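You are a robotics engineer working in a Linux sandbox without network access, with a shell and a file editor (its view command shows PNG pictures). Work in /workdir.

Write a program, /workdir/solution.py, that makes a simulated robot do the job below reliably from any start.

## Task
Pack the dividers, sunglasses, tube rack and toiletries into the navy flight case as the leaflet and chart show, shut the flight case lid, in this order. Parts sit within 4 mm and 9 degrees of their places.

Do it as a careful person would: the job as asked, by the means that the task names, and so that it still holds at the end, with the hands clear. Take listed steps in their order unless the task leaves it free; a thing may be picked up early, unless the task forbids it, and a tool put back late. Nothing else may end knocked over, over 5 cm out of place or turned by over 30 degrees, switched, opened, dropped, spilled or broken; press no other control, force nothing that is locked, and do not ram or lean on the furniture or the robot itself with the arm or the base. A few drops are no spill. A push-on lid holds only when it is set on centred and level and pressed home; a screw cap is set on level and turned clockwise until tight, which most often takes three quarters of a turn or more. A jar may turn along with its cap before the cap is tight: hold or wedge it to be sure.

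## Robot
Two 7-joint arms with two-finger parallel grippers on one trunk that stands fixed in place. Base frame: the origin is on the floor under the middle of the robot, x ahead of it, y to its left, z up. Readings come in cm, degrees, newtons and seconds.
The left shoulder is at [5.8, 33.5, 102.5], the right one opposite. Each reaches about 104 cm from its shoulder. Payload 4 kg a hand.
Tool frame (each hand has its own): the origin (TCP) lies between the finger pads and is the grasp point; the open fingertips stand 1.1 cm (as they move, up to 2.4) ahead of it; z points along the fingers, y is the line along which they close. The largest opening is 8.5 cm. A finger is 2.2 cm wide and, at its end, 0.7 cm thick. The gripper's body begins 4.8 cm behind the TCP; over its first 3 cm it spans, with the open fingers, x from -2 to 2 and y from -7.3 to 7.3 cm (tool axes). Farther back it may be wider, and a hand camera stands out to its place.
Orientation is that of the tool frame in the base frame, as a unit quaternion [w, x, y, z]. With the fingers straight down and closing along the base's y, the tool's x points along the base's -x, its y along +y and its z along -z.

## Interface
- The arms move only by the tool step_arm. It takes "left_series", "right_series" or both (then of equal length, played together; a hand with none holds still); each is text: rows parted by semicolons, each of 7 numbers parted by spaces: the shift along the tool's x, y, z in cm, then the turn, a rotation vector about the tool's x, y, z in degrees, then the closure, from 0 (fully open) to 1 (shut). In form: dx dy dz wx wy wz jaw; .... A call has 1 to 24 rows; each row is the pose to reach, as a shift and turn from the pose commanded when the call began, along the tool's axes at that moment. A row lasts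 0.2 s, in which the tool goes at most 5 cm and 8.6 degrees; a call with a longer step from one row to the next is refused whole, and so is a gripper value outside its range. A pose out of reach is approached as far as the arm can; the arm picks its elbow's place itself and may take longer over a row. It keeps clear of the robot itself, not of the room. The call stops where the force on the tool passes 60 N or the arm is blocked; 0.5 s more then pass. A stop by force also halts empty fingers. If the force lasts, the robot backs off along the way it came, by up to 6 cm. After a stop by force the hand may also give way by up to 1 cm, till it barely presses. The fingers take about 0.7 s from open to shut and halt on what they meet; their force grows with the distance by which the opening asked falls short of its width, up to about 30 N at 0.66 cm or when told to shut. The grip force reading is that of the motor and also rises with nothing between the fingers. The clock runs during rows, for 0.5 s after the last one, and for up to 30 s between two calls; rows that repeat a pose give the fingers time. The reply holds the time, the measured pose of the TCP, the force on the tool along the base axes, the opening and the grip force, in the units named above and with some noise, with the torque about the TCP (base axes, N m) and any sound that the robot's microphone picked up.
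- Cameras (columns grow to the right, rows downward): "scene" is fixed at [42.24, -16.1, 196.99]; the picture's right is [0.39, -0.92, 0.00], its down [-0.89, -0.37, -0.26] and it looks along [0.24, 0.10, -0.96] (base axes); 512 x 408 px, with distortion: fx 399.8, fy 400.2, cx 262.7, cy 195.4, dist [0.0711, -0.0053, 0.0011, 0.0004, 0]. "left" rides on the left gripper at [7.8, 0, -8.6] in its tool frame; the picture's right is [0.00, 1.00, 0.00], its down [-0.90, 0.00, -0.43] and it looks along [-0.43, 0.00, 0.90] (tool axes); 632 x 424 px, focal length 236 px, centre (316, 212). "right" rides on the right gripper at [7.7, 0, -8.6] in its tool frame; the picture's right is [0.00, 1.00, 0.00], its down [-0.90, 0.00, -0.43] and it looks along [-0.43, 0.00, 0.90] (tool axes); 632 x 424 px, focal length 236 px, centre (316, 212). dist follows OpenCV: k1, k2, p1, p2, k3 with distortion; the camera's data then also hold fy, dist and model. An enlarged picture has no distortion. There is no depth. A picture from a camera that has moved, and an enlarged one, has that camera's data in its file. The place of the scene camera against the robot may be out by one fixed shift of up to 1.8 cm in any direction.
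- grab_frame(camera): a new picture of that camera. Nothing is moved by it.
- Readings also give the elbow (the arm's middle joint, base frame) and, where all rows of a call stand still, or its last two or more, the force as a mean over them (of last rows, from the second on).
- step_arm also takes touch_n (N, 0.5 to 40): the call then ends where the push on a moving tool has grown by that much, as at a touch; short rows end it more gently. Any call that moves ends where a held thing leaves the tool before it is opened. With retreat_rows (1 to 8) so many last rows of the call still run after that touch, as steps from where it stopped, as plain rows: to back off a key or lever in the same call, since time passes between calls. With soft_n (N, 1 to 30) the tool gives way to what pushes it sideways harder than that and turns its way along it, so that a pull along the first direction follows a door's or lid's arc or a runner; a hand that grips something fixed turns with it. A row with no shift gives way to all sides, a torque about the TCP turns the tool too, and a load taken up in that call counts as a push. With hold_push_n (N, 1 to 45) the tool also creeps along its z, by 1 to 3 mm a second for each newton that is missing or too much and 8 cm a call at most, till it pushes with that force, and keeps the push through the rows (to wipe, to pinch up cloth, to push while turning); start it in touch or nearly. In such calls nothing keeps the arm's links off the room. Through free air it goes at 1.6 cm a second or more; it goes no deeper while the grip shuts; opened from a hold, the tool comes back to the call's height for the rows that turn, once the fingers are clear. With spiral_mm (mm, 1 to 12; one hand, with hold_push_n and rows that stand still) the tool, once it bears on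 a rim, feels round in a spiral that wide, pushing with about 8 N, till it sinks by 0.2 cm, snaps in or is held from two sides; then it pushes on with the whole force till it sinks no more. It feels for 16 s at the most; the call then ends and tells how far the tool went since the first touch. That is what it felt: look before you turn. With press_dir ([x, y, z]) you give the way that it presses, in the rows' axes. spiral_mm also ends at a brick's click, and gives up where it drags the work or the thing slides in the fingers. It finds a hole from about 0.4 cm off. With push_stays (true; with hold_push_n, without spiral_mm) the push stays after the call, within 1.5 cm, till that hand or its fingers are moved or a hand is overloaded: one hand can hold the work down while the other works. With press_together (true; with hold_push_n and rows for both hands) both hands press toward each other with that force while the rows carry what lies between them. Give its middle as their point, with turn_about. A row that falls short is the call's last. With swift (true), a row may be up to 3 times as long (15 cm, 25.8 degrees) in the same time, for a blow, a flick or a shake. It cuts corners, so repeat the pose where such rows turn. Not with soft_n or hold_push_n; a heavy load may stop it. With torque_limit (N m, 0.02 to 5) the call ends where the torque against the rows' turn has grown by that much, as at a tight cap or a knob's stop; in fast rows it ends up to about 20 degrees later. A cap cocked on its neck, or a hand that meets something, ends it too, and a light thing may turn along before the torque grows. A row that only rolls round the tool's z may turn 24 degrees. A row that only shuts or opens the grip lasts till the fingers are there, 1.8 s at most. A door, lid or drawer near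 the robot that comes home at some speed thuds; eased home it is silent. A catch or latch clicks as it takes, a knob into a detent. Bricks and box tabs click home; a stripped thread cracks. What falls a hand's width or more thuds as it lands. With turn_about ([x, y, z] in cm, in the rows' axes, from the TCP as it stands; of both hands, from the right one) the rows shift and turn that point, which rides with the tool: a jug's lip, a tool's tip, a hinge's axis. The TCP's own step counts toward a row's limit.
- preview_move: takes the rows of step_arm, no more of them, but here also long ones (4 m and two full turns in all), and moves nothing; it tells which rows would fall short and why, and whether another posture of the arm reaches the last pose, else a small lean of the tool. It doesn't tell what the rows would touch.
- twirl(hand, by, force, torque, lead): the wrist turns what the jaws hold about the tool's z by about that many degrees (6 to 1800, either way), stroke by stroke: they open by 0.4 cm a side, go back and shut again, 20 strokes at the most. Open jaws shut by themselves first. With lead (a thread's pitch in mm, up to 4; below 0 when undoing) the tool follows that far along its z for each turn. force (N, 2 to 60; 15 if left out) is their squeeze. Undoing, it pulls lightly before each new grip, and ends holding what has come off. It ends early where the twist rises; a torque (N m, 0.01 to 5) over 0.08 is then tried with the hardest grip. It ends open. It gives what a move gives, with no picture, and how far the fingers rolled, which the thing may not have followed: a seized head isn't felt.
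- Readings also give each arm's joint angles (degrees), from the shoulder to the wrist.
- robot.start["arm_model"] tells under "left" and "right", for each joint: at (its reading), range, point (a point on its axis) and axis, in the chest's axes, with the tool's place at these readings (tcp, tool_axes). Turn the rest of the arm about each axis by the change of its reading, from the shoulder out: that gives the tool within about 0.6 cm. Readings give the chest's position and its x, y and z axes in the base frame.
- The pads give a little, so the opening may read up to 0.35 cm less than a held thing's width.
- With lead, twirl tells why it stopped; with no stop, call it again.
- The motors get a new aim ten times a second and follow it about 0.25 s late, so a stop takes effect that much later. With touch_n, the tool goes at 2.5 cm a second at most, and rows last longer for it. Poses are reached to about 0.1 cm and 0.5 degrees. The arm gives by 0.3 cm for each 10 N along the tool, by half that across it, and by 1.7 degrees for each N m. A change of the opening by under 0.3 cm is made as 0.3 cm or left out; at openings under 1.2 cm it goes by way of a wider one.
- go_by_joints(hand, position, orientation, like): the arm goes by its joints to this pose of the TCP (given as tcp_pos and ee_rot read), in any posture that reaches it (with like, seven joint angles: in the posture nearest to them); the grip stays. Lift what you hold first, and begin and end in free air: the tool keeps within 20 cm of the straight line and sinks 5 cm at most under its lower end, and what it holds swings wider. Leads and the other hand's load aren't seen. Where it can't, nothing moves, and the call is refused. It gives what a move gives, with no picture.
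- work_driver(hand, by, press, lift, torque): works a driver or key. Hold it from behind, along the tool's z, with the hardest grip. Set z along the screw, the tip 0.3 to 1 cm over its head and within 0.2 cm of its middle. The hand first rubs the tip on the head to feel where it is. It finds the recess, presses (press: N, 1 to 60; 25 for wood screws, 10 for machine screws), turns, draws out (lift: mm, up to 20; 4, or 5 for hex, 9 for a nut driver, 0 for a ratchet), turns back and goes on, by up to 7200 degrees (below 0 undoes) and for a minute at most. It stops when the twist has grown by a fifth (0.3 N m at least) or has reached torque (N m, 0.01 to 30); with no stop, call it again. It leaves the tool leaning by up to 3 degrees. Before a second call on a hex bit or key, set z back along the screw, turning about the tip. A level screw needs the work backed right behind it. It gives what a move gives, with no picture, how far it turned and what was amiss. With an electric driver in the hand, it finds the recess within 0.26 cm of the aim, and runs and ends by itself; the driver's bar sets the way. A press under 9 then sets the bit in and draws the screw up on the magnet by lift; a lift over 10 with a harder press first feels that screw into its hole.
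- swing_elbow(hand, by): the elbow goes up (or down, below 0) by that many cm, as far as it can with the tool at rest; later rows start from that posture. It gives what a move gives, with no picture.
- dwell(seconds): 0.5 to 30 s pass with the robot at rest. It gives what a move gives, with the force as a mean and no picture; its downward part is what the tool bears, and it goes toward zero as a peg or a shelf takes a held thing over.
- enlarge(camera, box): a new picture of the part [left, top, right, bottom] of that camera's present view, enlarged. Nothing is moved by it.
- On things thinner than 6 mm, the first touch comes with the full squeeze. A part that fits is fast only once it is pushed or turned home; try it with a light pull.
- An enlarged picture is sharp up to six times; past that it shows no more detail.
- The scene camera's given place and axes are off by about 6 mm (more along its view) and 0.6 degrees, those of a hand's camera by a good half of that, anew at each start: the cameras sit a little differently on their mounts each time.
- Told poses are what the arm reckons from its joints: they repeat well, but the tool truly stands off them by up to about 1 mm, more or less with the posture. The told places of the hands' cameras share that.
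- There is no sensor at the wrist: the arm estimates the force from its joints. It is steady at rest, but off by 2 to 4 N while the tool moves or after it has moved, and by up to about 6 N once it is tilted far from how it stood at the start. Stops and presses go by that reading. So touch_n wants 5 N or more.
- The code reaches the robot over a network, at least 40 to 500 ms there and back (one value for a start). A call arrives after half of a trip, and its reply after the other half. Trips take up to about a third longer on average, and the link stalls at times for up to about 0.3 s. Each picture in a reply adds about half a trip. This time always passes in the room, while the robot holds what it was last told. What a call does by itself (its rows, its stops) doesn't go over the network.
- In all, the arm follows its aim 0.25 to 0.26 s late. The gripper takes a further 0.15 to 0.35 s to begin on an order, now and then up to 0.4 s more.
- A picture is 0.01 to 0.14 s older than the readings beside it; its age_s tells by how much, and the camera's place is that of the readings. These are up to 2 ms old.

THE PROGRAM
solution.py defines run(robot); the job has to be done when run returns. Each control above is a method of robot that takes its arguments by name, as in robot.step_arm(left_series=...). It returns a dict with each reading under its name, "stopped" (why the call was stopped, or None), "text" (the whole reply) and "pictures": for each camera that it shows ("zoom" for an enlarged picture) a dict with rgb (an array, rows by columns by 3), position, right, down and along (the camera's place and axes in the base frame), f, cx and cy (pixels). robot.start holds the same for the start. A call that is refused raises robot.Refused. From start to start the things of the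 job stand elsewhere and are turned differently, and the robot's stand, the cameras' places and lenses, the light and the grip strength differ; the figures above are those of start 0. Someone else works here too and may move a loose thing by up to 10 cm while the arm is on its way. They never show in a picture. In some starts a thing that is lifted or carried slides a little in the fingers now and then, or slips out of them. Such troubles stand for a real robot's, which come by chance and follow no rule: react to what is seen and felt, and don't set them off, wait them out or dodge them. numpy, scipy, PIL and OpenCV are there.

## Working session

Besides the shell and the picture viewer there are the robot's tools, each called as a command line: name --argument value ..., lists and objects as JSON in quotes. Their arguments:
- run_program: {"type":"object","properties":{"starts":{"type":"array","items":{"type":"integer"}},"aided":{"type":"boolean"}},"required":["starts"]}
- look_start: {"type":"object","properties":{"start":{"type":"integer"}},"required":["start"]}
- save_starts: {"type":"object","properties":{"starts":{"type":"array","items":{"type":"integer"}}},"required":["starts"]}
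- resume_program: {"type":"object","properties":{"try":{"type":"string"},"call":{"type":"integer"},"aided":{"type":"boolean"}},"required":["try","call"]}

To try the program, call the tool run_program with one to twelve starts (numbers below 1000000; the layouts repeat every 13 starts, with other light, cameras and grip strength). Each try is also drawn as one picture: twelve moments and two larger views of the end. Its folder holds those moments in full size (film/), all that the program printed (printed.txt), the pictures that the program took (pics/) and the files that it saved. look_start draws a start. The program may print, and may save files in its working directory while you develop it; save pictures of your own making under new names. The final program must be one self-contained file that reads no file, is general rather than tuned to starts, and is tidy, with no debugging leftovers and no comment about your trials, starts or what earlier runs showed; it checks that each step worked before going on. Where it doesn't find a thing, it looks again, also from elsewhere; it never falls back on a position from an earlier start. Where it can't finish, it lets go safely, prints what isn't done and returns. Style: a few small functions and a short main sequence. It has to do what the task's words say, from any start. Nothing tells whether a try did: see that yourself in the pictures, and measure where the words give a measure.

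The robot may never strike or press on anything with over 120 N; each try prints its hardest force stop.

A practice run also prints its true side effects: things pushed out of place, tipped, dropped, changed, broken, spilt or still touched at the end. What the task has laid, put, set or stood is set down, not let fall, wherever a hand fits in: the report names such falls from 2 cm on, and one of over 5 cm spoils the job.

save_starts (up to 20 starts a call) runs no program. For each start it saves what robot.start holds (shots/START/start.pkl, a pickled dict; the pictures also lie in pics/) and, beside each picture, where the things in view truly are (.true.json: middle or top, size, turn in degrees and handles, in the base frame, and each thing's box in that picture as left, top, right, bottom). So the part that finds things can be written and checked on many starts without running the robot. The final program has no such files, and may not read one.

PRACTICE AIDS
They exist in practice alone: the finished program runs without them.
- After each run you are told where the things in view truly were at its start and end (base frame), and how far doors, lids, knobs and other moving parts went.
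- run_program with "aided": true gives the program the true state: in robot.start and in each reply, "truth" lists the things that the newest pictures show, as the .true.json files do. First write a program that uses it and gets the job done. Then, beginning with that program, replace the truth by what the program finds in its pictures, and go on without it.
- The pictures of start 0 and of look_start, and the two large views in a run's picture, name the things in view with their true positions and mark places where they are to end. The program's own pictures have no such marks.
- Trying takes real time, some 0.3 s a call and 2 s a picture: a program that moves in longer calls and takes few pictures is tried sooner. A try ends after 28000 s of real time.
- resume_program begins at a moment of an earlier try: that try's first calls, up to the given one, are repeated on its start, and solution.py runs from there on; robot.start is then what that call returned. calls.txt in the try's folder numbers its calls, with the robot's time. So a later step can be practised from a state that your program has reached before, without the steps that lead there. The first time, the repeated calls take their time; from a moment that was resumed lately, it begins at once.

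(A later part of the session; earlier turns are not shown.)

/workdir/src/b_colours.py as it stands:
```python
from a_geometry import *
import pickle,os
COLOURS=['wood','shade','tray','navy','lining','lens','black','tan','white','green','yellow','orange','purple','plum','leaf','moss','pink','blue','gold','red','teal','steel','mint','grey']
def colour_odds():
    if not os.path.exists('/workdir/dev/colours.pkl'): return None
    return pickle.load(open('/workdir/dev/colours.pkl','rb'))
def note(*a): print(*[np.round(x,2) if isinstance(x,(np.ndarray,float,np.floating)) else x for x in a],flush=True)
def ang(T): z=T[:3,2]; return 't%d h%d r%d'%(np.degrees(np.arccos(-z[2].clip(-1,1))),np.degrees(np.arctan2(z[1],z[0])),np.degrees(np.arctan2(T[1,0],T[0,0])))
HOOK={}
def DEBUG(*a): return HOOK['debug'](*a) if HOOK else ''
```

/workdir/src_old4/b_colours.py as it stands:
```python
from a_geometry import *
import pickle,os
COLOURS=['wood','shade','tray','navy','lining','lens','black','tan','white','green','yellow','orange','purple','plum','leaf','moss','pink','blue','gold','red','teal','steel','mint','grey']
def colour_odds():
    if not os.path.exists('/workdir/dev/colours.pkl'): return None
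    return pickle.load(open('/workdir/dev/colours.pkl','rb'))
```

```bash
cd /workdir; cat src/f_plan.py src/e_arm.py
```

```text
from e_arm import *
# ---------------------------------------------------------------- planning

STAND_OFF, DETOUR, PASSING = 7.0, 4.0, 11.0
TILTS = [s * tilt for tilt in (8, 16, 25, 35, 45, 55, 65, 75, 90, 110, 135, 160) for s in (1, -1)] + [0, 180]
HAND_POINTS = np.vstack([brick(-1.4, 1.4, -4.2, 4.2, -10, -6.2), brick(-5.8, 7.8, -1.3, 1.3, -10, -9), brick(-3, 3, -3, 3, -HAND, -10)])
MEETINGS = np.array([pose((58, y, 98), turn("z", yaw) @ turn("x", roll) @ turn("z", spin))
                     for y in (0, 12, -12) for yaw in range(0, 360, 30) for roll in range(0, 360, 30) for spin in (0, 90)])


class Grip:
    """A way to hold a part: the tool's pose in the part's frame, the width there, and how poor a hold it is.

    A grip may be askew to the part's faces; square is the one that comes of it if the part turns to suit the pads.
    """

    def __init__(self, tool, width, cost=0.0, square=None):
        self.tool, self.width, self.cost, self.square = tool, width, cost, square or self


def grip_spots(part):
    """(cost, middle of the pads' contact, turn of a hand that comes from above and closes along y, width, most lean, most twist)"""
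    top, plain, sideways = part.shape.corners[:, 2].max(), np.eye(3), turn("z", 90)
    front, behind = turn("x", 90), turn("x", -90)
    if part.kind == "divider":
        return ([(cost, (x, 0, z), plain, 1.1, 36, 0) for cost, x, z in ((0, 0, 2.0), (0.8, 3, 2.4), (0.8, -3, 2.4))]
                + [(1, (x, y, 1.5), axes, 3.0, 12, 24) for x in (0, 4, -4) for y, axes in ((-0.5, front), (0.5, behind))])
    if part.kind == "sunglasses":
        return ([(0.3 * abs(x), (x, -0.025, z), plain, 2.05, 24, 0) for x, z in ((0, 3.8), (3.2, 3.8), (-3.2, 3.2))]
                + [(1.6, (x, -0.025, 4.55), plain, 2.05, 24, 0) for x in (3.2, -3.2)]
                + [(1, (x, -0.75, 0.9), plain, 0.6, 12, 0) for x in (2.5, -2.5)]
                + [(1, (x, y, 2.5), axes, 5.0, 12, 24) for x in (3.39, -3.39) for y, axes in ((-0.5, front), (0.0, behind))]
                + [(y + 0.4 * s, (s * 4.38, y, 1.43), behind @ turn("z", s * 55.6), 0.55, 6, 0) for s in (1, -1) for y in (0.8, 1.1, 1.3)])
    if part.kind == "rack":
        return [(0, (0, 0, 3.0), plain, 0.72, 0, 0), (0.4, (0, 0, 3.5), plain, 0.72, 0, 0), (2, (0, 0, 3.2), sideways, 4.0, 0, 0)]
    if part.kind == "tube":
        return [(0, (0, 0, top - 1.6), plain, 1.2, 0, 30), (1.0, (0, 0, top - 3.6), sideways, 2.9, 0, 0), (2.5, (0, 0, 1.2), sideways, 2.4, 0, 0)]
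    if part.kind == "bottle":
        radius, neck = part.shape.body[1, 4, 0], 2 * part.shape.body[0, 4, 2]
        heights = [(0, top - 1.2, 1.2)] if radius == 1.2 else [(0, neck - 1.3, 1.2), (0.5, top - 0.6, radius)]
        return [(cost, (0, 0, z), plain, 2 * radius, 0, 0) for cost, z, radius in heights + [(2.5, 1.3, 1.2)]]
    x, y = 2 * part.shape.corners[:, :2].max(0)
    return [(cost, (0, 0, z), axes, width, 0, 0) for cost, z in ((0, top - 0.7), (0.3, top - 0.2), (0.9, top + 0.2), (2, 0.7))
            for axes, width in [(plain, y)] + [(sideways, x)] * (part.kind == "plug")]


@lru_cache(None)
def grips(part):
    """All the grips on a part: each spot with the hand tilted about its closing line, and somewhat askew."""
    out = []
    for cost, point, axes, width, lean, twist in grip_spots(part):
        skews = [(abs(a) / (8 if lean > 12 else 4) + abs(b) / 14, axes @ turn("z", b) @ turn("x", a))
                 for a in range(-lean, lean + 1, 6) for b in range(-twist, twist + 1, max(twist // 2, 1)) if a or b]
        for tilt, roll in itertools.product(TILTS, (0, 180) if part.twin == 360 else (0,)):
            hand = pose(axes=tool_axes(tilt, 0, roll)) @ pose((0.9 - fingertip(width)) * UP)
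            square = Grip(pose(point, axes) @ hand, width, cost)
            out += [square] + [Grip(pose(point, skew) @ hand, width, cost + extra, square) for extra, skew in skews]
    return out


def eases(part):
    """(cost, pose against its place) in which a part may be let go: it may lean a little, or be just short."""
    leans = {"divider": (2, -2), "sunglasses": (3, -3, 6, -6)}.get(part.kind, ())
    shorts = {"sunglasses": (0.4, 0.8, 1.2), "plug": (0.3, 0.6), "pot": (0.3, 0.6)}.get(part.kind, ())
    return [(2 * bool(lean) + abs(lean) / 2 + 1.5 * short, raised(turned(np.eye(4), UP, turn("x", lean)), short))
            for lean in (0, *leans) for short in (0, *shorts)]


def strain(side, tools, level=0.0):
    """How awkward tool poses are for an arm over a table at some level."""
    lowest = tools[..., 2, 3] + (tools[..., 2, :3] @ HAND_POINTS.T).min(-1)
    tilt, length = np.degrees(np.arccos(np.clip(-tools[..., 2, 2], -1, 1))), stretch(side, tools)
    return np.where((length < 73.0) & (tilt < 105) & (lowest > level), (tilt / 50) ** 2 + 0.4 * np.maximum(length - 71, 0), NEVER)


def pick_cost(side, grip, tool, own, obstacles):
    """(cost, (where to start from, tool pose, opening)) for the way in, along the fingers or from above, and the first lift."""
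    gap = min(clearance(side, tool, grip.width, obstacles), 1.2)
    if gap < 0.1 or gaps(moved(tool, hand_body(round(min(grip.width + 3.5, JAWS), 1))), own).min() < -0.5 or posture(side, lifted(side, tool, 3)) is None:
        return NEVER, None
    for start in (backed(tool, STAND_OFF), lifted(side, tool, STAND_OFF)):
        best = 0.1, None
        if clearance(side, start, grip.width + 0.9, obstacles) > 0.6:
            for opening in sorted({round(min(grip.width + extra, JAWS), 1) for extra in (0.6, 1.0, 1.5, 2.3, 3.5)}):
                hands = np.concatenate([moved(T, hand_body(opening)) for T in [tool] + between(tool, start, 3)])
                play, around = gaps(hands, own).min(), min(gaps(hands, obstacles).min(), gap)
                if around < best[0] - 0.05:
                    break
                room = min(around, play + 0.3 * (play > 0.1)) + 0.05 * min(play, 1)
                best = max(best, (room, (start, tool, opening)), key=lambda option: option[0])
        if best[1]:
            return 2.5 * (1.25 - best[0]) ** 2, best[1]
    return NEVER, None


def eased(part, width):
    """The opening at which the fingers come off a part; a tube gets wider toward its crimp."""
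    return 4.2 if part.kind == "tube" and width > 2 else width + 0.6


def put_cost(side, tool, opening, obstacles, entry):
    """(cost, tool pose) for the way down from the height of entry, and out again."""
    gap = clearance(side, tool, opening, obstacles)
    if gap > -0.4:
        gap = min(gap, clearance(side, raised(tool, entry + 0.4), opening, obstacles), clearance(side, lifted(side, tool, entry + 3), opening, obstacles))
    return (4 * max(0.7 - gap, 0) ** 2 if gap > -0.4 else NEVER), tool


class Planner:
    """Works out how the hands can bring a part from where it is to a goal or, without a goal, to a free spot.

    A place is "here", "goal" or the number of a stage: an upright pose on the bare table, to take the part afresh.
    """

    def __init__(self, part, goal, obstacles, level, spots):
        self.part, self.obstacles, self.level, self.grips = part, obstacles, level, grips(part)
        self.held = [grip if part.kind == "sunglasses" else grip.square for grip in self.grips]
        stages = [pose(spot, turn("z", yaw)) for spot in spots for yaw in range(0, part.twin or 1, 45)]
        self.places, self.stages = {"here": part.pose, "goal": goal, **dict(enumerate(stages))}, len(stages)
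        self.least, self.take, self.put, self.carry, self.pass_on = map(lru_cache(None), (self.least, self.take, self.put, self.carry, self.pass_on))

    def options(self, side, some, at):
        """Costs and tool poses for some grips on the part at a place: a row for each way in which it may be there."""
        costs, ways = zip(*(eases(self.part) if at == "goal" else [(0.0, np.eye(4))]))
        if self.places[at] is None:
            return np.full((1, len(some)), NEVER), [[None]]
        tools = (self.places[at] @ self.part.twins[:, None] @ np.array(ways)).reshape(-1, 1, 4, 4) @ np.array([grip.tool for grip in some])
        return np.tile(costs, len(self.part.twins))[:, None] + strain(side, tools, self.level), tools

    def least(self, side, at, taking):
        """For each grip, the least that it can cost at a place."""
        return self.options(side, self.grips if taking else self.held, at)[0].min(0)

    def take(self, side, grip, at):
        """(cost, (where to start from, tool pose, opening)) for taking the part."""
        costs, tools = self.options(side, [grip], at)
        own = moved(self.places[at], self.part.shape.body)
        return cheapest(zip(costs[:, 0], tools), lambda tool: pick_cost(side, grip, tool[0], own, self.obstacles[side]))

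    def put(self, side, grip, at):
        """(cost, tool pose) for setting the part down."""
        costs, tools = self.options(side, [grip], at)
        entry = ENTRY[self.part.kind] if at == "goal" else 0.5
        return cheapest(zip(costs[:, 0], tools), lambda tool: put_cost(side, tool[0], eased(self.part, grip.width), self.obstacles[side], entry))

    def carry(self, start, end):
        """(cost, (side, grip)) for bringing the part from one place to another in a single hold."""
        def examine(item):
            side, grip, held, least = item
            if self.put(side, held, end)[0] == NEVER if end == "goal" else self.take(side, grip, start)[0] == NEVER:
                return NEVER, None
            return self.take(side, grip, start)[0] + self.put(side, held, end)[0] - least, (side, grip)

        return cheapest([(grip.cost + least, (side, grip, held, least)) for side in SIDES for grip, held, least
                         in zip(self.grips, self.held, self.least(side, start, True) + self.least(side, end, False))], examine, 16, 0.4)

    def stage(self, first_leg):
        """(cost, stage) for going by way of the table, where first_leg(stage) is the cost of getting there."""
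        best = NEVER, None
        for at in range(self.stages):
            cost = first_leg(at) + DETOUR
            if cost < best[0]:
                best = min(best, (cost + (0 if self.places["goal"] is None else self.carry(at, "goal")[0]), at), key=lambda option: option[0])
            if best[0] < DETOUR + 4 + 0.4 * at:
                break
        return best

    def deliver(self, side, grip):
        """(cost, where to set the part down) from a hold."""
        direct = self.put(side, grip, "goal")[0], "goal"
        return direct if direct[0] < DETOUR + 2 else min(direct, self.stage(lambda at: self.put(side, grip, at)[0]), key=lambda option: option[0])

    def pass_on(self, side, grip):
        """(cost, (the other hand's grip, the part's pose in the air)) for passing the part to the other hand."""
        other, giver = OTHER[side], moved(grip.tool, hand_body(round(min(grip.width + 1.0, JAWS), 1)))

        def meet(T, taken):
            if clearance(side, T @ grip.tool, grip.width, self.obstacles[side]) < 2:
                return NEVER, None
            obstacles = np.concatenate([self.obstacles[None], arm_chain(side, posture(side, T @ grip.tool))[1]])
            return (0 if min(clearance(other, backed(T @ taken.tool, back), JAWS, obstacles) for back in (0, STAND_OFF)) > 2 else NEVER), T

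        def examine(item):
            taken, least = item
            gap = min(gaps(moved(backed(taken.tool, back), hand_body(round(taken.width + 2.0, 1))), giver).min() for back in (0, 3, STAND_OFF))
            if gap < 0.4:
                return NEVER, None
            cost, meeting = cheapest(zip(strain(side, MEETINGS @ grip.tool) + strain(other, MEETINGS @ taken.tool), MEETINGS), lambda T: meet(T, taken))
            return (NEVER, None) if meeting is None else (max(2.5 - gap, 0) + 0.3 * cost + self.deliver(other, taken)[0] - least, (taken, meeting))

        takers = [Grip(twin @ one.tool, one.width, one.cost) for twin in self.part.twins[::len(self.part.twins) // 7 + 1]
                  for one in self.grips if one.square is one and one.tool[2, 2] < -0.5]
        least = np.minimum(self.options(other, takers, "goal")[0].min(0), DETOUR)
        return cheapest([(taken.cost + cost, (taken, cost)) for taken, cost in zip(takers, least)], examine, 14, 3)

    def first_hold(self):
        """The hand and the grip to begin with, or None."""
        def by_other_hand(item):
            side, grip, least = item
            cost = self.take(side, grip, "here")[0] - least
            return (cost if cost == NEVER or self.pass_on(side, grip.square)[1] else NEVER), (side, grip)

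        cost, hold = self.carry("here", "goal")
        if cost > DETOUR + 4:
            staged, at = self.stage(lambda at: self.carry("here", at)[0])
            cost, hold = (staged, self.carry("here", at)[1]) if staged < cost else (cost, hold)
        takes = [(PASSING + grip.cost + least, (side, grip, least)) for side in SIDES for grip, least in zip(self.grips, self.least(side, "here", True))]
        return cheapest(takes, by_other_hand, cost, 0.8)[1] or hold
from d_parts import *
# ---------------------------------------------------------------- the arms


class Arm:
    """One arm with its camera. Its load is the part that it holds, and hold is that part's pose in the tool frame."""

    def __init__(self, robot, side, readings):
        self.robot, self.side, self.readings = robot, side, readings
        self.mount, self.aim = Placed(CAMERA), self.tool
        self.opening, self.load, self.hold = JAWS, None, None

    def read(self, name):
        return np.array(self.readings[f"{self.side}_{name}"], float)

    @property
    def tool(self):
        return pose(self.read("tcp_pos"), Rotation.from_quat(np.roll(self.read("ee_rot"), -1)).as_matrix())

    @property
    def width(self):
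        return round(float(np.clip(self.read("width"), 0, JAWS)), 1)

    @property
    def cargo(self):
        """The load's body in the tool frame."""
        return moved(self.hold, self.load.shape.body) if self.load else NOTHING

    @property
    def body(self):
        return np.concatenate([moved(self.tool, hand_body(self.width)), arm_chain(self.side, self.read("joint angles"))[1]])

    def drive(self, target, control, **arguments):
        """One call that is to end at a pose; tells whether it ran to its end, and minds the load."""
        self.readings.update(getattr(self.robot, control)(**arguments))
        stop = self.readings["stopped"] or ""
        note('   stop',stop[:110]) if stop else 0
        self.aim = self.tool if stop or (apart(self.tool, target) > [0.6, 3]).any() else between(target, self.tool, 4)[0]
        if self.load and ("left the tool" in stop or self.width < 0.15):
            part, self.load = self.load, None
            part.pose = None
            raise Trouble(f"the {part.name} slipped out of the fingers")
        return not stop

    def play(self, poses, **options):
        """Goes through these poses; tells whether nothing stopped it."""
        for first in range(0, len(poses), 24):
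            some = poses[first:first + 24]
            steps = [offset(np.eye(4), inv(self.aim) @ T) for T in some]
            rows = ";".join(" ".join(f"{value:.3f}" for value in (*step, 1 - self.opening / JAWS)) for step in steps)
            if not self.drive(some[-1], "step_arm", **{f"{self.side}_series": rows}, **options):
                return False
        return True

    def move(self, target, stride=1.5, **options):
        """Goes straight to a pose; tells whether nothing stopped it."""
        count = int(max(apart(self.aim, target) / [stride, min(3 * stride, 6)])) + 1
        return self.play(between(self.aim, target, count), **options)

    def feel(self, target, stride=0.4):
        """Goes gently to a pose or till it touches, making sure of a touch; gives the way that is left."""
        if not self.move(target, stride, touch_n=6) and apart(self.tool, target)[0] > 0.6:
            self.move(nudged(self.aim, np.r_[0.4 * unit(self.aim[:3, 3] - target[:3, 3]), 0, 0, 0]))
            self.move(target, min(stride, 0.2), touch_n=8)
        return apart(self.tool, target)[0]

    def set_jaws(self, opening):
        self.opening = float(np.clip(opening, 0, JAWS))
        self.play([self.aim])

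    def swing(self, start, end):
        """The tool's poses and the forearm's bodies while the joints go from one posture to another."""
        count = 2 + int(abs(np.subtract(end, start)) @ [1.2, 1.2, 1, 1, 0.7, 0.7, 0.5] / 3)
        return [arm_chain(self.side, joints) for joints in np.linspace(start, end, count)]

    def route(self, target, obstacles, waypoints):
        """The postures that lead to a tool pose by a short way that is well clear of the obstacles."""
        start, end, body = self.read("joint angles"), posture(self.side, target), np.concatenate([hand_body(self.width), self.cargo])
        if end is None:
            raise Trouble(f"the {self.side} arm cannot reach there")

        def gap(tool, forearm):
            return gaps(np.concatenate([moved(tool, body), forearm]), obstacles).min()

        @lru_cache(None)
        def risk(a, b):
            total = 0.0
            for tool, forearm in self.swing(a, b):
                wanted = min(1.5, *(room - 0.3 * abs(room) - 0.05 + apart(tool, T) @ [0.08, 0.015] for T, room in ends))
                have = gap(tool, forearm)
                if have < min(wanted, 0.2):
                    return NEVER
                total += 300 * max(wanted - have, 0) ** 2
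            return total

        ends = [(chain[0], gap(*chain)) for chain in (arm_chain(self.side, start), arm_chain(self.side, end))]
        firsts, lasts = ([lifted(self.side, T, 5), lifted(self.side, T, 12), backed(T, 10), shifted(T, (-12, 0, 4)), shifted(T, (-5, 0, 9))]
                         for T in (self.tool, target))
        choices = [[None] + [posture(self.side, T) for T in poses] for poses in (firsts, waypoints, lasts)]
        routes = {tuple(tuple(q) for q in (start, *vias, end) if q is not None) for vias in itertools.product(*choices)}
        cost, route = cheapest([((abs(np.diff(route, axis=0)).max(1) + 25).sum(), route) for route in routes],
                               lambda route: (sum(map(risk, route, route[1:])), route))
        note('   route',cost,len(route or ()),[round(float(e[1]),2) for e in ends]) if cost>600 else 0
        if route is None:
            raise Trouble(f"the {self.side} arm finds no clear way")
        return np.array(route)

    def travel(self, target, obstacles, waypoints):
        """Goes by the joints to a tool pose in free air."""
        route = self.route(target, obstacles, waypoints)
        legs = [q for a, b in zip(route, route[1:]) for q in np.linspace(a, b, 2 + int(abs(b - a).max() / 60))[1:]]
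        for joints in legs:
            T = target if joints is legs[-1] else arm_chain(self.side, joints)[0]
            orientation = np.roll(Rotation.from_matrix(T[:3, :3]).as_quat(), 1).tolist()
            try:
                ran = self.drive(T, "go_by_joints", hand=self.side, position=T[:3, 3].tolist(), orientation=orientation, like=joints.tolist())
            except self.robot.Refused:
                note('   refused',self.read("joint angles"),joints)
                ran = self.play([tool for tool, _ in self.swing(self.read("joint angles"), joints)])
            if not ran:
                raise Trouble(f"the {self.side} arm was stopped on its way")

    def pictures(self, boxes, others):
        """Views of these parts of the camera's field, all from one stand."""
        stand, hands = Placed(self.tool), np.concatenate([self.body[:12], others])
        shots = [self.robot.enlarge(camera=self.side, box=[float(edge) for edge in box])["pictures"]["zoom"] for box in boxes]
        return [View(shot, stand, self.mount, hands) for shot in shots]

    def frame(self, points):
        """The part of the camera's field that holds these points."""
        local = apply(inv(self.tool @ self.mount.pose), points)
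        pixels = np.clip(local[:, :2] / np.maximum(local[:, 2:], 1) * FOCAL + FIELD / 2, 0, FIELD)
        half = FIELD / 2 * np.clip(((np.ptp(pixels, axis=0) + 16) / FIELD).max(), 1 / 6, 1)
        middle = np.clip((pixels.min(0) + pixels.max(0)) / 2, half, FIELD - half)
        return np.r_[middle - half, middle + half]
```

```bash
cd /workdir; cat src/g_bench.py src/d_parts.py
```

```text
from f_plan import *
# ---------------------------------------------------------------- the work place

STATIONS = [(50, 8, 102, 30, 0, 0), (60, 18, 102, 10, 0, 80), (72, 30, 106, 28, -10, -20), (66, 46, 100, 35, -70, -80), (50, 38, 102, 30, 0, 0)]
TILES = [(0, 0, 316, 212), (316, 0, 632, 212), (0, 190, 316, 402), (316, 190, 632, 402)]


def station(side, x, y, z, tilt, heading, roll):
    """A tool pose given for the left arm, mirrored for the right one."""
    s = SIDES[side]
    return pose((x, s * y, z), tool_axes(tilt, s * heading, s * roll))


class Bench:
    """The robot's arms and all that is known of the table."""

    def __init__(self, robot):
        readings = dict(robot.start)
        self.arms = {side: Arm(robot, side, readings) for side in SIDES}
        self.case, self.lid, self.lid_angle = Placed(None, case_shape()), Placed(None, lid_shape()), LID_OPEN
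        self.parts, self.packed, self.tours = packing_list(), [], 0
        self.walls = np.concatenate([block(40, 150, -99, 99, 0, 90), block(79, 150, -99, 99, 0, 100)])
        self.level, self.boards, self.bare = None, NOTHING, np.zeros((0, 3))

    @property
    def to_pack(self):
        return [part for part in self.parts if part not in self.packed]

    def holder(self, part):
        return self.case if part.holder == "case" else next(other for other in self.parts if other.kind == "rack")

    def goal(self, part):
        return self.holder(part).pose @ part.place

    def settle(self):
        """Lets the lid and the packed parts follow the case."""
        self.lid.pose = lid_pose(self.case.pose, self.lid_angle)
        for part in (part for part in self.parts if part in self.packed):
            part.pose = self.goal(part)

    def things(self, *without):
        return np.concatenate([self.boards, bodies([thing for thing in [self.case, self.lid] + self.parts if thing not in without])])

    def obstacles(self, arm, *without):
        return np.concatenate([self.walls, self.things(arm.load, *without), self.arms[OTHER[arm.side]].body])

    def rest(self, side):
        """Where an idle hand waits, with its camera on the case."""
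        y = 0 if self.case.pose is None else np.clip(self.case.pose[1, 3], -10, 10)
        return shifted(station(side, 46, 32, 102, 55, -50, -50), [0, y, 0])

    def travel(self, arm, target):
        arm.travel(target, self.obstacles(arm), [station(arm.side, 55, y, 104, 25, 0, 0) for y in (30, 5)])

    def park(self, arm):
        if apart(arm.tool, self.rest(arm.side))[0] > 2:
            self.travel(arm, self.rest(arm.side))
        if arm.opening:
            arm.set_jaws(0)

    def look(self, points):
        """A close view of these points from each camera that has them before it."""
        views = []
        for side, arm in self.arms.items():
            local = apply(inv(arm.tool @ arm.mount.pose), points.mean(0))
            if (abs(local[:2]) * FOCAL < local[2] * FIELD / 2).all():
                views += arm.pictures([arm.frame(points)], self.arms[OTHER[side]].body)
        return views

    def tour(self):
        """Views of the whole table, taken by each empty hand in turn, and from other places each time."""
        views, aside = [], turn("z", 140 * self.tours + 120) @ [5.0 * bool(self.tours), 0, 0]
        self.tours += 1
        for arm in sorted(self.arms.values(), key=lambda arm: arm.tool[0, 3], reverse=True):
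            self.park(arm)
        for side, arm in self.arms.items():
            own = []
            for T in (station(side, *place) for place in STATIONS):
                with suppress(Trouble):
                    self.travel(arm, T if clearance(side, shifted(T, aside), 0, self.obstacles(arm)) < 2 else shifted(T, aside))
                own += arm.pictures(TILES, self.arms[OTHER[side]].body)
            arm.mount.wood = wood_shade(own)
            self.park(arm)
            views += own + arm.pictures(TILES[:2] + [(200, 70, 432, 226)], self.arms[OTHER[side]].body)
        return views

    def refine(self, parts, views):
        """Fits the case, these parts and the cameras' places to all the views together; tells how well the case fits."""
        free = springs(self.case, FLAT)
        for arm in self.arms.values():
            free |= springs(arm.mount, [0.03 if self.packed else 0.37] * 6)
        for view in views:
            free |= springs(view.stand, [0.04] * 3 + [0.05] * 3)
        for part in parts:
            free |= springs(part, LOOSE)
        seen = fit([self.case] + parts, views, free, (0.5, 0.4, 0.3, 0.2, 0.1, 0.1), self.things(self.case, *parts))
        self.level = self.case.pose[2, 3]
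        self.settle()
        note('refine',seen[self.case][0],self.case.pose[:3,3])
        return seen[self.case][0]

    def find_case(self, views):
        """Finds the case with its open lid, and by it how the cameras sit on the hands."""
        votes = Votes(views, (40, -50, 66), (105, 50, 106), 1.2, NOTHING)
        matches = votes.matches(open_case_shape(), [pose((0, 0, z), turn("z", yaw)) for z in np.arange(68, 80, 1.2) for yaw in range(-60, 61, 6)])
        results = []
        for _, T in matches[:3]:
            self.case.pose = T
            seen = fit([self.case], views[::2] + views[1::4], springs(self.case, FLAT), (1.5, 1.2, 1.0, 0.7, 0.5, 0.3), NOTHING)
            results.append((seen[self.case][0], self.case.pose))
        self.case.pose = max(results, key=lambda result: result[0])[1]
        self.settle()
        if self.refine([], views) < 0.4:
            raise Trouble("the open case is not to be seen")

    def find_lid(self, views):
        """Measures how far the lid is open; tells whether it was seen."""
        for angles in ([self.lid_angle], range(0, 106, 4)):
            guesses = [(1, lid_pose(self.case.pose, angle)) for angle in angles]
            quality, T = best_fits(self.lid.shape, guesses, views, self.case.body, [0.05, 0.05, 0.05, 0.01, 3, 0.01], 99, 0, self.case.pose @ HINGE)[0]
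            note('lid',quality,rotvec((inv(self.case.pose) @ T)[:3, :3])[1],DEBUG('lid',[Placed(T,self.lid.shape)],views[:2],self.case.body))
            if quality > 0.35:
                self.lid_angle = rotvec((inv(self.case.pose) @ T)[:3, :3])[1]
                self.settle()
                return True
        return False

    def review(self, views):
        """Forgets the parts that are not where they were, and notes whether the one in hand last is in its place."""
        for part in self.to_pack[:1]:
            if part.pose is None and self.tours > 1:
                part.pose = self.goal(part)
        for part in (part for part in self.parts if part.pose is not None):
            quality, length = fit([part], views, springs(part, LOOSE), COARSE[2:], self.things(part))[part]
            note('  review',part.name,quality,length,part.error(self.goal(part)) if part in self.packed else '') if part in self.packed or quality<WELL_SEEN[part.kind] else 0
            if part not in self.packed:
                part.pose = part.pose if quality > WELL_SEEN[part.kind] else None
            elif quality < 0.12 and length > 60:
                self.packed.remove(part)
                part.pose = None
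            elif quality > WELL_SEEN[part.kind] and (part.error(self.goal(part)) > [0.5, 10]).any():
                self.packed.remove(part)
        self.settle()

    def find_parts(self, views, upset, doubt):
        """Searches the views for the parts whose poses are not known, and takes the clearest finds first."""
        lost = [part for part in self.parts if part.pose is None]
        votes = Votes(views, (44, -62, self.level + 0.2), (104, 58, self.level + 9.5), 0.4, self.things())
        found = []
        for shape, part in {part.shape: part for part in lost}.items():
            matches = votes.matches(shape, part.stances(self.level, upset))
            fits = best_fits(shape, matches, views, self.things(), LOOSE, (16 if part.long else 8) + 12 * upset)
            found += [(quality - WELL_SEEN[part.kind] - doubt, shape, T) for quality, T in fits]
        for margin, shape, T in sorted(found, key=lambda result: -result[0] - 0.04 * (result[2][2, 2] > 0.9)):
            part = next((part for part in lost if part.shape is shape and part.pose is None), None)
            if part and margin > 0 and gaps(moved(T, shape.body), self.things()).min() > -0.8:
                part.pose = T
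                note('  found',part.name,upset,margin+WELL_SEEN[part.kind]+doubt,apply(T,shape.centre),T[2,:3]) if self.tours>1 or upset or T[2,2]<.95 else 0

    def floor_votes(self, views):
        return Votes(views, (44, -66, self.level + 0.2), (112, 66, self.level + 0.5), 0.4, self.things())

    def map_table(self, views):
        """Notes what else the hands have to keep clear of, and where the table is bare."""
        votes = self.floor_votes(views)
        self.walls = np.concatenate([block(40, 150, -99, 99, 0, self.level), block(0, 150, -99, -61, 0, self.level + 15), find_tray(votes)])
        room = cv2.distanceTransform(np.pad(cv2.medianBlur(votes.floor("wood", "shade"), 5), 1), cv2.DIST_L2, 5)[1:-1, 1:-1] * votes.step
        self.bare = np.c_[votes.places(np.argwhere(room > 0)), room[room > 0]][::7]

    def survey(self):
        """Looks the table over and brings all poses up to date."""
        views = self.tour()
        DEBUG('survey',[],views,NOTHING)
        if self.case.pose is None or self.refine([], views) < 0.35:
            self.find_case(views)
        if not len(self.boards):
            self.boards = find_boards(self.floor_votes(views))
        self.find_lid(views[::3])
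        self.review(views)
        if self.tours == 1:
            self.find_parts(views, 0, 0)
            self.refine([part for part in self.parts if part.pose is not None], views)
        for upset, doubt in ((1, 0.08), (2, 0)):
            if any(part.pose is None for part in self.parts):
                self.find_parts(views, upset, doubt)
        self.map_table(views)
        note('missing',[p.name for p in self.parts if p.pose is None])

    def spots(self, part):
        """Places on the bare table with room for a part, the handiest first."""
        room = np.minimum(self.bare[:, 2], 4 + part.shape.radius)
        worth = room - 0.12 * np.hypot(2 * (self.bare[:, 0] - 64), self.bare[:, 1] - self.case.pose[1, 3])
        spots, others = [], self.things(part)
        for x, y, room in self.bare[np.argsort(-worth)]:
            spot = np.array([x, y, self.level])
            if room > np.linalg.norm(part.shape.corners[:, :2], axis=1).max() + 0.5 and all(np.linalg.norm(spot - other) > 8 for other in spots):
                if gaps(moved(pose(spot), drum(part.shape.radius, 0, 5)), others).min() > 0.5:
                    spots.append(spot)
            if len(spots) == 5:
                break
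        return spots

    def planner(self, part, packing, *without):
        """A planner for a part, which may brush past the sunglasses and dividers that stand loose beside it."""
        soft = [other for other in self.to_pack if other.kind in ("divider", "sunglasses") and other not in (part, *without)]
        slim = bodies(soft)
        slim[:, 4, 1] = np.maximum(slim[:, 4, 1] - 0.25, 0.05)
        fixed = np.concatenate([self.walls, self.things(part, *soft, *without), slim])
        obstacles = {side: np.concatenate([fixed, moved(self.rest(OTHER[side]), hand_body(0.0))]) for side in SIDES}
        return Planner(part, self.goal(part) if packing else None, obstacles | {None: fixed}, self.level, self.spots(part))
from c_vision import *
# ---------------------------------------------------------------- the things to pack

# For each kind of part: how deep it goes into its holder, and how well its edges must be met to count as seen.
ENTRY = {"divider": 3.4, "sunglasses": 3.4, "rack": 3.4, "tube": 1.5, "bottle": 1.5, "plug": 0.9, "pot": 0.9}
WELL_SEEN = {"divider": 0.44, "sunglasses": 0.48, "rack": 0.6, "tube": 0.35, "bottle": 0.45, "plug": 0.38, "pot": 0.33}
COARSE, FINE = (0.7, 0.5, 0.3, 0.3, 0.2, 0.1), (0.25, 0.2, 0.15, 0.1, 0.1, 0.06)
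LOOSE, FLAT = [1, 1, 0.3, 3, 3, 10], [2, 2, 2, 0.01, 0.01, 8]


class Part(Placed):
    """A thing to pack. Its place is given in its holder, the case or the rack; turns about its z by twin look alike."""

    def __init__(self, name, kind, shape, place, yaw=0.0, twin=360, holder="case"):
        super().__init__(None, shape)
        self.name, self.kind, self.twin, self.holder = name, kind, twin, holder
        self.place = pose(place, turn("z", yaw))
        self.twins = np.array([pose(axes=turn("z", yaw)) for yaw in range(0, 360, twin or 12)])
        self.long = kind in ("divider", "sunglasses", "rack")

    def error(self, T):
        """By what distance and angle the part is off a pose, but for turns that look alike."""
        angle = min(apart(self.pose, twin)[1] for twin in T @ self.twins)
        if not self.twin:
            angle = np.degrees(np.arccos(np.clip(self.pose[:3, 2] @ T[:3, 2], -1, 1)))
        return np.array([np.linalg.norm(apply(self.pose, self.shape.centre) - apply(T, self.shape.centre)), angle])

    def stances(self, level, upset):
        """How it may rest over the origin: as laid out (upset 0), fallen over (1), or aslant and on top of things (2)."""
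        rolls = range(0, 360, 30) if upset == 2 else [0, 60, 90, 120, 180, 240, 270, 300] if self.kind == "sunglasses" else [0, 90, 180, 270] if upset else [0]
        pitches = [0, 20, -20] if upset == 2 else [0, 90, -90] if upset and self.kind == "plug" else [0]
        rises = np.arange(0.1, 5.5, 0.7) if upset == 2 else (0.1, 0.65)
        out = []
        for roll, pitch in itertools.product(rolls, pitches):
            rest = pose(axes=turn("y", pitch) @ turn("x", roll)) @ pose(-self.shape.centre)
            low = apply(rest, self.shape.corners)[:, 2].min()
            yaws = np.arange(0, 360 if roll or pitch else self.twin or 1, min(40 / self.shape.radius, 15))
            out += [pose((level + rise - low) * UP, turn("z", yaw)) @ rest for yaw in yaws for rise in rises]
        return out


def packing_list():
    """The parts in the leaflet's order, with their places as the chart shows them."""
    divider = divider_shape()
    parts = [Part("divider", "divider", divider, (x, 5.2, FLOOR), -90, 180) for x in SLOTS]
    parts += [Part(f"{colour} sunglasses", "sunglasses", sunglasses_shape(colour, roundness), (x, 5.2, FLOOR), -90)
              for colour, roundness, x in (("white", 0.8, 7.95), ("green", 0.98, 4.35), ("yellow", 0.665, 0.75))]
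    parts.append(Part("tube rack", "rack", rack_shape(), (0, -8.1, FLOOR), 0, 180))
    tubes = {"sun cream": ("orange", "white", 8.7), "night cream": ("purple", "plum", 8.1),
             "foot cream": ("leaf", "moss", 8.7), "face wash": ("pink", "white", 8.1)}
    bottles = {"hand gel": ("blue", "white", 5.8, 0.9, 7.4), "perfume": ("black", "gold", 4.5, 1.2, 7.2),
               "lip balm": ("red", "red", 3.5, 1.2, 6.4), "eye drops": ("white", "teal", 4.12, 0.78, 6.0)}
    parts += [Part(name, "tube", tube_shape(*look), (*hole, 0), 90, 180, "rack") for (name, look), hole in zip(tubes.items(), HOLES)]
    parts += [Part(name, "bottle", bottle_shape(*look), (*hole, 0), 0, 0, "rack") for (name, look), hole in zip(bottles.items(), HOLES[4:])]
    return parts + [Part("plug", "plug", plug_shape(), (-6.1, 0, FLOOR)),
                    Part("earplug pot", "pot", pot_shape("yellow", "yellow", 1.6, 3.0), (-6.1, 5.2, FLOOR), 0, 0),
                    Part("mint tin", "pot", pot_shape("steel", "mint", 2.0, 2.6), (-6.1, 10.4, FLOOR), 0, 0)]


def bodies(things):
    return np.concatenate([NOTHING] + [thing.body for thing in things if thing.pose is not None])


def best_fits(shape, matches, views, others, leeway, count, spread=1.0, frame=None):
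    """Fits the shape to the edges from each of the best distinct matches; gives (quality, pose), best first."""
    def fitted(T, reaches):
        thing = Placed(T, shape)
        return fit([thing], views, springs(thing, leeway, frame), reaches, others)[thing][0], thing.pose

    def alike(T, other):
        return np.linalg.norm(apply(T, shape.centre) - apply(other, shape.centre)) < 1.5 * spread and apart(T, other)[1] < 25 * spread

    def distinct(ranked, most):
        kept = []
        for score, T in ranked:
            if len(kept) < most and score >= 0.35 * ranked[0][0] and not any(alike(T, other) for other in kept):
                kept.append(T)
        return kept

    rough = sorted((fitted(T, COARSE[:3]) for T in distinct(matches, count)), key=lambda result: -result[0])
    return sorted((fitted(T, COARSE) for T in distinct(rough, 5)), key=lambda result: -result[0])
```

```bash
cd /workdir; cat src/b_shapes.py
```

```text
from a_geometry import *
from b_colours import *
# ---------------------------------------------------------------- shapes


def brick(x0, x1, y0, y1, z0, z1, bevel=0.0):
    corners = np.array(list(itertools.product((x0, x1), (y0, y1), (z0, z1))), float)
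    inward = np.sign(corners.mean(0) - corners) * bevel
    return np.vstack([corners + inward * mask for mask in 1 - np.eye(3)]) if bevel else corners


def circle(radius, z, x=0.0, y=0.0, depth=None, count=32):
    a = np.arange(count) * 2 * np.pi / count
    return np.c_[x + radius * np.cos(a), y + (depth or radius) * np.sin(a), np.full(count, z)]


def lathe(*rings):
    return np.vstack([circle(radius, z) for radius, z in rings])


def oblong(x0, x1, y0, y1, z):
    return np.array([(x0, y0, z), (x1, y0, z), (x1, y1, z), (x0, y1, z)], float)


class Shape:
    """How a thing looks: convex pieces (colour, corners) and outlines (colour, corners, normal) on its faces.

    The edges of both are sampled every step; an edge shows where it is a silhouette or a sharp fold.
    """

    def __init__(self, pieces, body, outlines=(), step=0.2):
        self.body, self.pieces = np.concatenate(body), pieces
        self.corners = np.vstack([corners for _, corners in pieces])
        self.centre = (self.corners.min(0) + self.corners.max(0)) / 2
        self.radius = np.linalg.norm(self.corners - self.centre, axis=1).max()
        hulls = [ConvexHull(corners) for _, corners in pieces]
        planes = [np.unique(hull.equations.round(5), axis=0) for hull in hulls]
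        self.planes, self.firsts = np.vstack(planes), np.cumsum([0] + [len(p) for p in planes[:-1]])
        edges = [(a, b, normal, normal, COLOURS.index(colour), -1) for colour, loop, normal in outlines
                 for a, b in zip(loop, np.roll(loop, -1, 0))]
        for k, (hull, (colour, corners)) in enumerate(zip(hulls, pieces)):
            for face, corner in np.argwhere(hull.neighbors > np.arange(hull.nsimplex)[:, None]):
                normals = hull.equations[[face, hull.neighbors[face, corner]], :3]
                if colour and normals[0] @ normals[1] < 0.9999:
                    edges.append((*corners[np.delete(hull.simplices[face], corner)], *normals, COLOURS.index(colour), k))
        a, b, n1, n2, colour, piece = map(np.array, zip(*edges))
        length = np.linalg.norm(b - a, axis=1)
        count = np.maximum(length / step, 1).astype(int)
        of = np.repeat(np.arange(len(a)), count)
        points = a[of] + (b - a)[of] * np.concatenate([(np.arange(n) + 0.5) / n for n in count])[:, None]
        alike = np.array([COLOURS.index(c) if c else -1 for c, _ in pieces]) == colour[of, None]
        sunk = self.depths(points) < np.where(alike & (piece[of, None] >= 0), 0.012, -0.03)
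        keep = ~(sunk & (piece[of, None] != np.arange(len(pieces)))).any(1)
        of = of[keep]
        self.points, self.ways, self.n1, self.n2, self.colour = points[keep], unit(b - a)[of], n1[of], n2[of], colour[of]
        self.length, self.drawn = (length / count)[of], piece[of] < 0
        self.sharp = self.drawn | ((self.n1 * self.n2).sum(1) < 0.1)

    def depths(self, points):
        """How far each point is outside each piece."""
        return np.maximum.reduceat(points @ self.planes[:, :3].T + self.planes[:, 3], self.firsts, axis=1)

    @cached_property
    def probes(self):
        """Points inside the shape for each of its colours, and points just round it."""
        margin, count = np.clip(0.11 * self.radius, 0.55, 1.6), int(min(22 * self.radius, 150))
        points = np.random.default_rng(0).uniform(self.corners.min(0) - 2 * margin, self.corners.max(0) + 2 * margin, (24000, 3))
        depths = np.vstack([self.depths(some) for some in np.split(points, 48)])
        colours = np.array([COLOURS.index(colour) for colour, _ in self.pieces])
        lens = colours == COLOURS.index("lens")
        last = (depths < 0.1 * lens)[:, ::-1].argmax(1)
        within = np.where(depths.min(1) < 0, colours[::-1][last], -1)
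        return ({colour: points[within == colour][:count] for colour in set(colours[~lens])},
                points[abs(depths.min(1) - margin) < 0.3 * margin][:count])

    def seen_from(self, eye):
        """The edge samples that show from a point, and which of them are silhouettes."""
        way = eye - self.points
        front1, front2 = (self.n1 * way).sum(1) > 0, (self.n2 * way).sum(1) > 0
        i = np.flatnonzero((front1 != front2) | (self.sharp & front1))
        here = self.points[i] @ self.planes[:, :3].T + self.planes[:, 3] + 0.025
        there = self.planes[:, :3] @ eye + self.planes[:, 3] + 0.025
        t = here / (here - there + 1e-12)
        enter = np.maximum.reduceat(np.where(here > 0, np.where(there > 0, 2, t), 0), self.firsts, axis=1)
        leave = np.minimum.reduceat(np.where(there > 0, t, 1), self.firsts, axis=1)
        i = i[~(enter < leave).any(1)]
        return i, (front1 != front2)[i]


def walls(z0, z1):
    """The four rounded walls of the case or its lid, and their blocks."""
    pieces, body = [], []
    for s in (1, -1):
        for limits, ends in (((-9.6, 9.6, s * 13.08, s * 13.48), [9.1, 99, 99]), ((s * 9.2, s * 9.6, -13.5, 13.5), [99, 13, 99])):
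            corners = np.vstack([brick(*limits, z0 + rise, z1 - rise) + inset * np.sign(brick(*limits, 0, 0).mean(0) - brick(*limits, 0, 0))
                                 for rise, inset in ((0.2, 0), (0.09, 0.03), (0.02, 0.1), (0, 0.18))])
            pieces.append(("navy", np.clip(corners, -np.array(ends), ends)))
            body.append(block(*limits, z0, z1))
    return pieces, body


FLOOR, INSERT, RIM = 0.6, 1.5, 4.0
SLOTS = (6.15, 2.55, -1.05)
HINGE, LID_OPEN, LID_AJAR = pose([9.8, 0, RIM]), 100.0, 56.0


def case_shape():
    """Its x points to the hinge, its y to the left."""
    pieces, body = walls(0, RIM)
    inner = [(-9.2, 9.2, -3.09, -2.7, 0.4, 3.6), (-9.2, -3.0, -2.7, 13.1, 0.4, INSERT)]
    ribs = [(x + s * 0.27, x + s * 0.55, y, y + 0.48, 0.4, 3.4) for x in SLOTS for s in (1, -1) for y in (-2.7, 12.6)]
    pieces += [(None, brick(-9.4, 9.4, -13.3, 13.3, 0.1, FLOOR - 0.1))]
    pieces += [("lining", brick(*b)) for b in inner] + [("navy", brick(*b)) for b in ribs]
    body += [block(*b) for b in inner + [(-9.6, 9.6, -13.5, 13.5, 0, FLOOR)]]
    body += [block(x - 0.55, x + 0.55, y, y + 0.48, 0.4, 3.4) for x in SLOTS for y in (-2.7, 12.6)]
    loops = [oblong(-8.85, 8.85, -12.72, 12.72, FLOOR), circle(2.09, INSERT, -6.1, 10.4), circle(1.68, INSERT, -6.1, 5.2),
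             oblong(-8.18, -4.02, -1.79, 1.79, INSERT)]
    return Shape(pieces, body, [("lining", loop, UP) for loop in loops], 0.35)


def lid_shape():
    """Its origin is the middle of its rim, with the case's axes when shut."""
    pieces, body = walls(0, 6.95)
    pieces += [(None, brick(-9.4, 9.4, -13.3, 13.3, 6.6, 6.9)), ("tan", brick(-11.35, -9.6, -2.15, 2.15, 0.5, 1.0, 0.1))]
    body += [block(-9.6, 9.6, -13.5, 13.5, 6.4, 7.0), block(-11.35, -9.6, -2.15, 2.15, 0.5, 1.0)]
    return Shape(pieces, body, [("lining", oblong(-9.1, 9.1, -12.74, 12.74, 6.5), -UP)], 0.6)


def lid_pose(case, angle):
    return case @ HINGE @ pose(axes=turn("y", angle)) @ pose([-HINGE[0, 3], 0, 0])


def open_case_shape():
    """The case with its open lid, roughly."""
    halves = [(np.eye(4), (0, RIM), (FLOOR, RIM)), (lid_pose(np.eye(4), LID_OPEN), (0, 7), (0, 6.5))]
    return Shape([piece for T, outer, inner in halves for piece in (("navy", apply(T, brick(-9.6, 9.6, -13.5, 13.5, *outer))),
                                                                    ("lining", apply(T, brick(-8.8, 8.8, -12.7, 12.7, *inner))))], [NOTHING], step=5)


def divider_shape():
    tenons = [(s * 7.25, s * 7.8, -0.2, 0.2, 0.2, 3.0) for s in (1, -1)]
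    pieces = [("tan", brick(-7.3, 7.3, -0.55, 0.55, 0, 3.0, 0.16))] + [("tan", brick(*t)) for t in tenons]
    return Shape(pieces, [block(-7.3, 7.3, -0.55, 0.55, 0, 3.0)] + [block(*t) for t in tenons])


def sunglasses_shape(colour, roundness):
    """Folded and upright, with the lenses toward -y."""
    def oval(x, inset, *ys):
        a = (np.arange(28) + 0.5) * np.pi / 14
        c, s = (np.sign(v) * abs(v) ** roundness for v in (np.cos(a), np.sin(a)))
        return np.vstack([np.c_[x + (2.7 - inset) * c, np.full(28, y), 2.5 + (2.5 - inset) * s] for y in ys])

    pieces, body = [(colour, brick(-1, 1, -1.05, -0.48, 3.25, 3.9, 0.05))], [block(-6.87, 6.87, -1.05, 1.0, 3.3, 4.3)]
    temple = [(6.86, 4.28), (6.86, 3.35), (-1.9, 3.92), (-1.7, 3.29), (-3.75, 2.97), (-3.35, 2.32), (-5.36, 0.45), (-5.05, 0)]
    for s, y in ((1, 0.59), (-1, 0.09)):
        pieces += [(colour, np.vstack([oval(s * 3.39, 0, -0.87, -0.63), oval(s * 3.39, 0.21, -1.05, -0.45)])),
                   (colour, brick(s * 5.7, s * 6.86, -1.05, y - 0.03, 3.33, 4.25, 0.05)),
                   ("lens", oval(s * 3.39, 0.6, -1.0, -0.5)[::2])]
        pieces += [(colour, np.array([(s * x, v, z) for x, z in temple[k:k + 4] for v in (y, y + 0.41)])) for k in (0, 2, 4)]
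        bends = [(-s * x, y + 0.2, z) for x, z in ((1.8, 3.6), (3.55, 2.65), (5.2, 0.22))]
        body += [block(s * 0.7, s * 6.1, -1.05, -0.45, 0, 5.0)] + [along(block(-0.3, 0.3, -0.2, 0.2, 0, 1), a, b) for a, b in zip(bends, bends[1:])]
    return Shape(pieces, body)


HOLES = [(x, y) for x in (6.6, 2.2, -2.2, -6.6) for y in (2.8, -2.8)]
RACK_TOP = 1.5


def rack_shape():
    plate, handle = (-9.1, 9.1, -4.9, 4.9, 0, RACK_TOP), (-2.0, 2.0, -0.36, 0.36, 1.3, 4.0)
    return Shape([("white", brick(*plate)), ("white", brick(*handle, 0.08))], [block(*plate), block(*handle)],
                 [("white", circle(1.28, RACK_TOP, x, y), UP) for x, y in HOLES], 0.3)


def tube_shape(colour, cap, height):
    """On its cap, with the crimp along x."""
    third = (height - 2) / 3
    rings = [circle(1.2, 2.0), circle(1.3, 2 + third, depth=0.92), circle(1.5, 2 + 2 * third, depth=0.57),
             oblong(-1.76, 1.76, -0.1, 0.1, height)]
    return Shape([(cap, lathe((1.02, 0), (1.2, 0.18), (1.2, 2.0))), (colour, np.vstack(rings))],
                 [drum(1.2, 0, 2 + third), block(-1.55, 1.55, -0.95, 0.95, 2 + third, 2 + 2 * third),
                  block(-1.75, 1.75, -0.6, 0.6, 2 + 2 * third, height)], step=0.15)


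def bottle_shape(colour, cap, neck, cap_radius, height):
    shoulder_rings = [(1.2, neck - 0.35), (0.8, neck)] if cap_radius < 1.2 else [(1.2, neck)]
    return Shape([(colour, lathe((1.1, 0), (1.2, 0.1), *shoulder_rings)),
                  (cap, lathe((cap_radius, neck), (cap_radius, height - 0.2), (cap_radius - 0.2, height)))],
                 [drum(1.2, 0, neck), drum(cap_radius, neck, height)], step=0.15)


def pot_shape(colour, label, radius, height):
    return Shape([(colour, lathe((radius - 0.1, 0), (radius, 0.1), (radius, height - 0.2), (radius - 0.2, height))),
                  (label, lathe((radius - 0.25, height - 0.6), (radius - 0.25, height - 0.04)))],
                 [drum(radius, 0, height)], [(label, circle(radius - 0.2, height), UP)] * (label != colour), 0.15)


def plug_shape():
    """With its round hole toward -x."""
    holes = [circle(0.29, 3.6, -0.8, count=12)] + [oblong(0, 0.8, y - 0.1, y + 0.1, 3.6) for y in (0.65, -0.65)]
    return Shape([("grey", brick(-2, 2, -1.7, 1.7, 0, 3.6, 0.16))], [block(-2, 2, -1.7, 1.7, 0, 3.6)],
                 [("grey", hole, UP) for hole in holes], 0.12)
```

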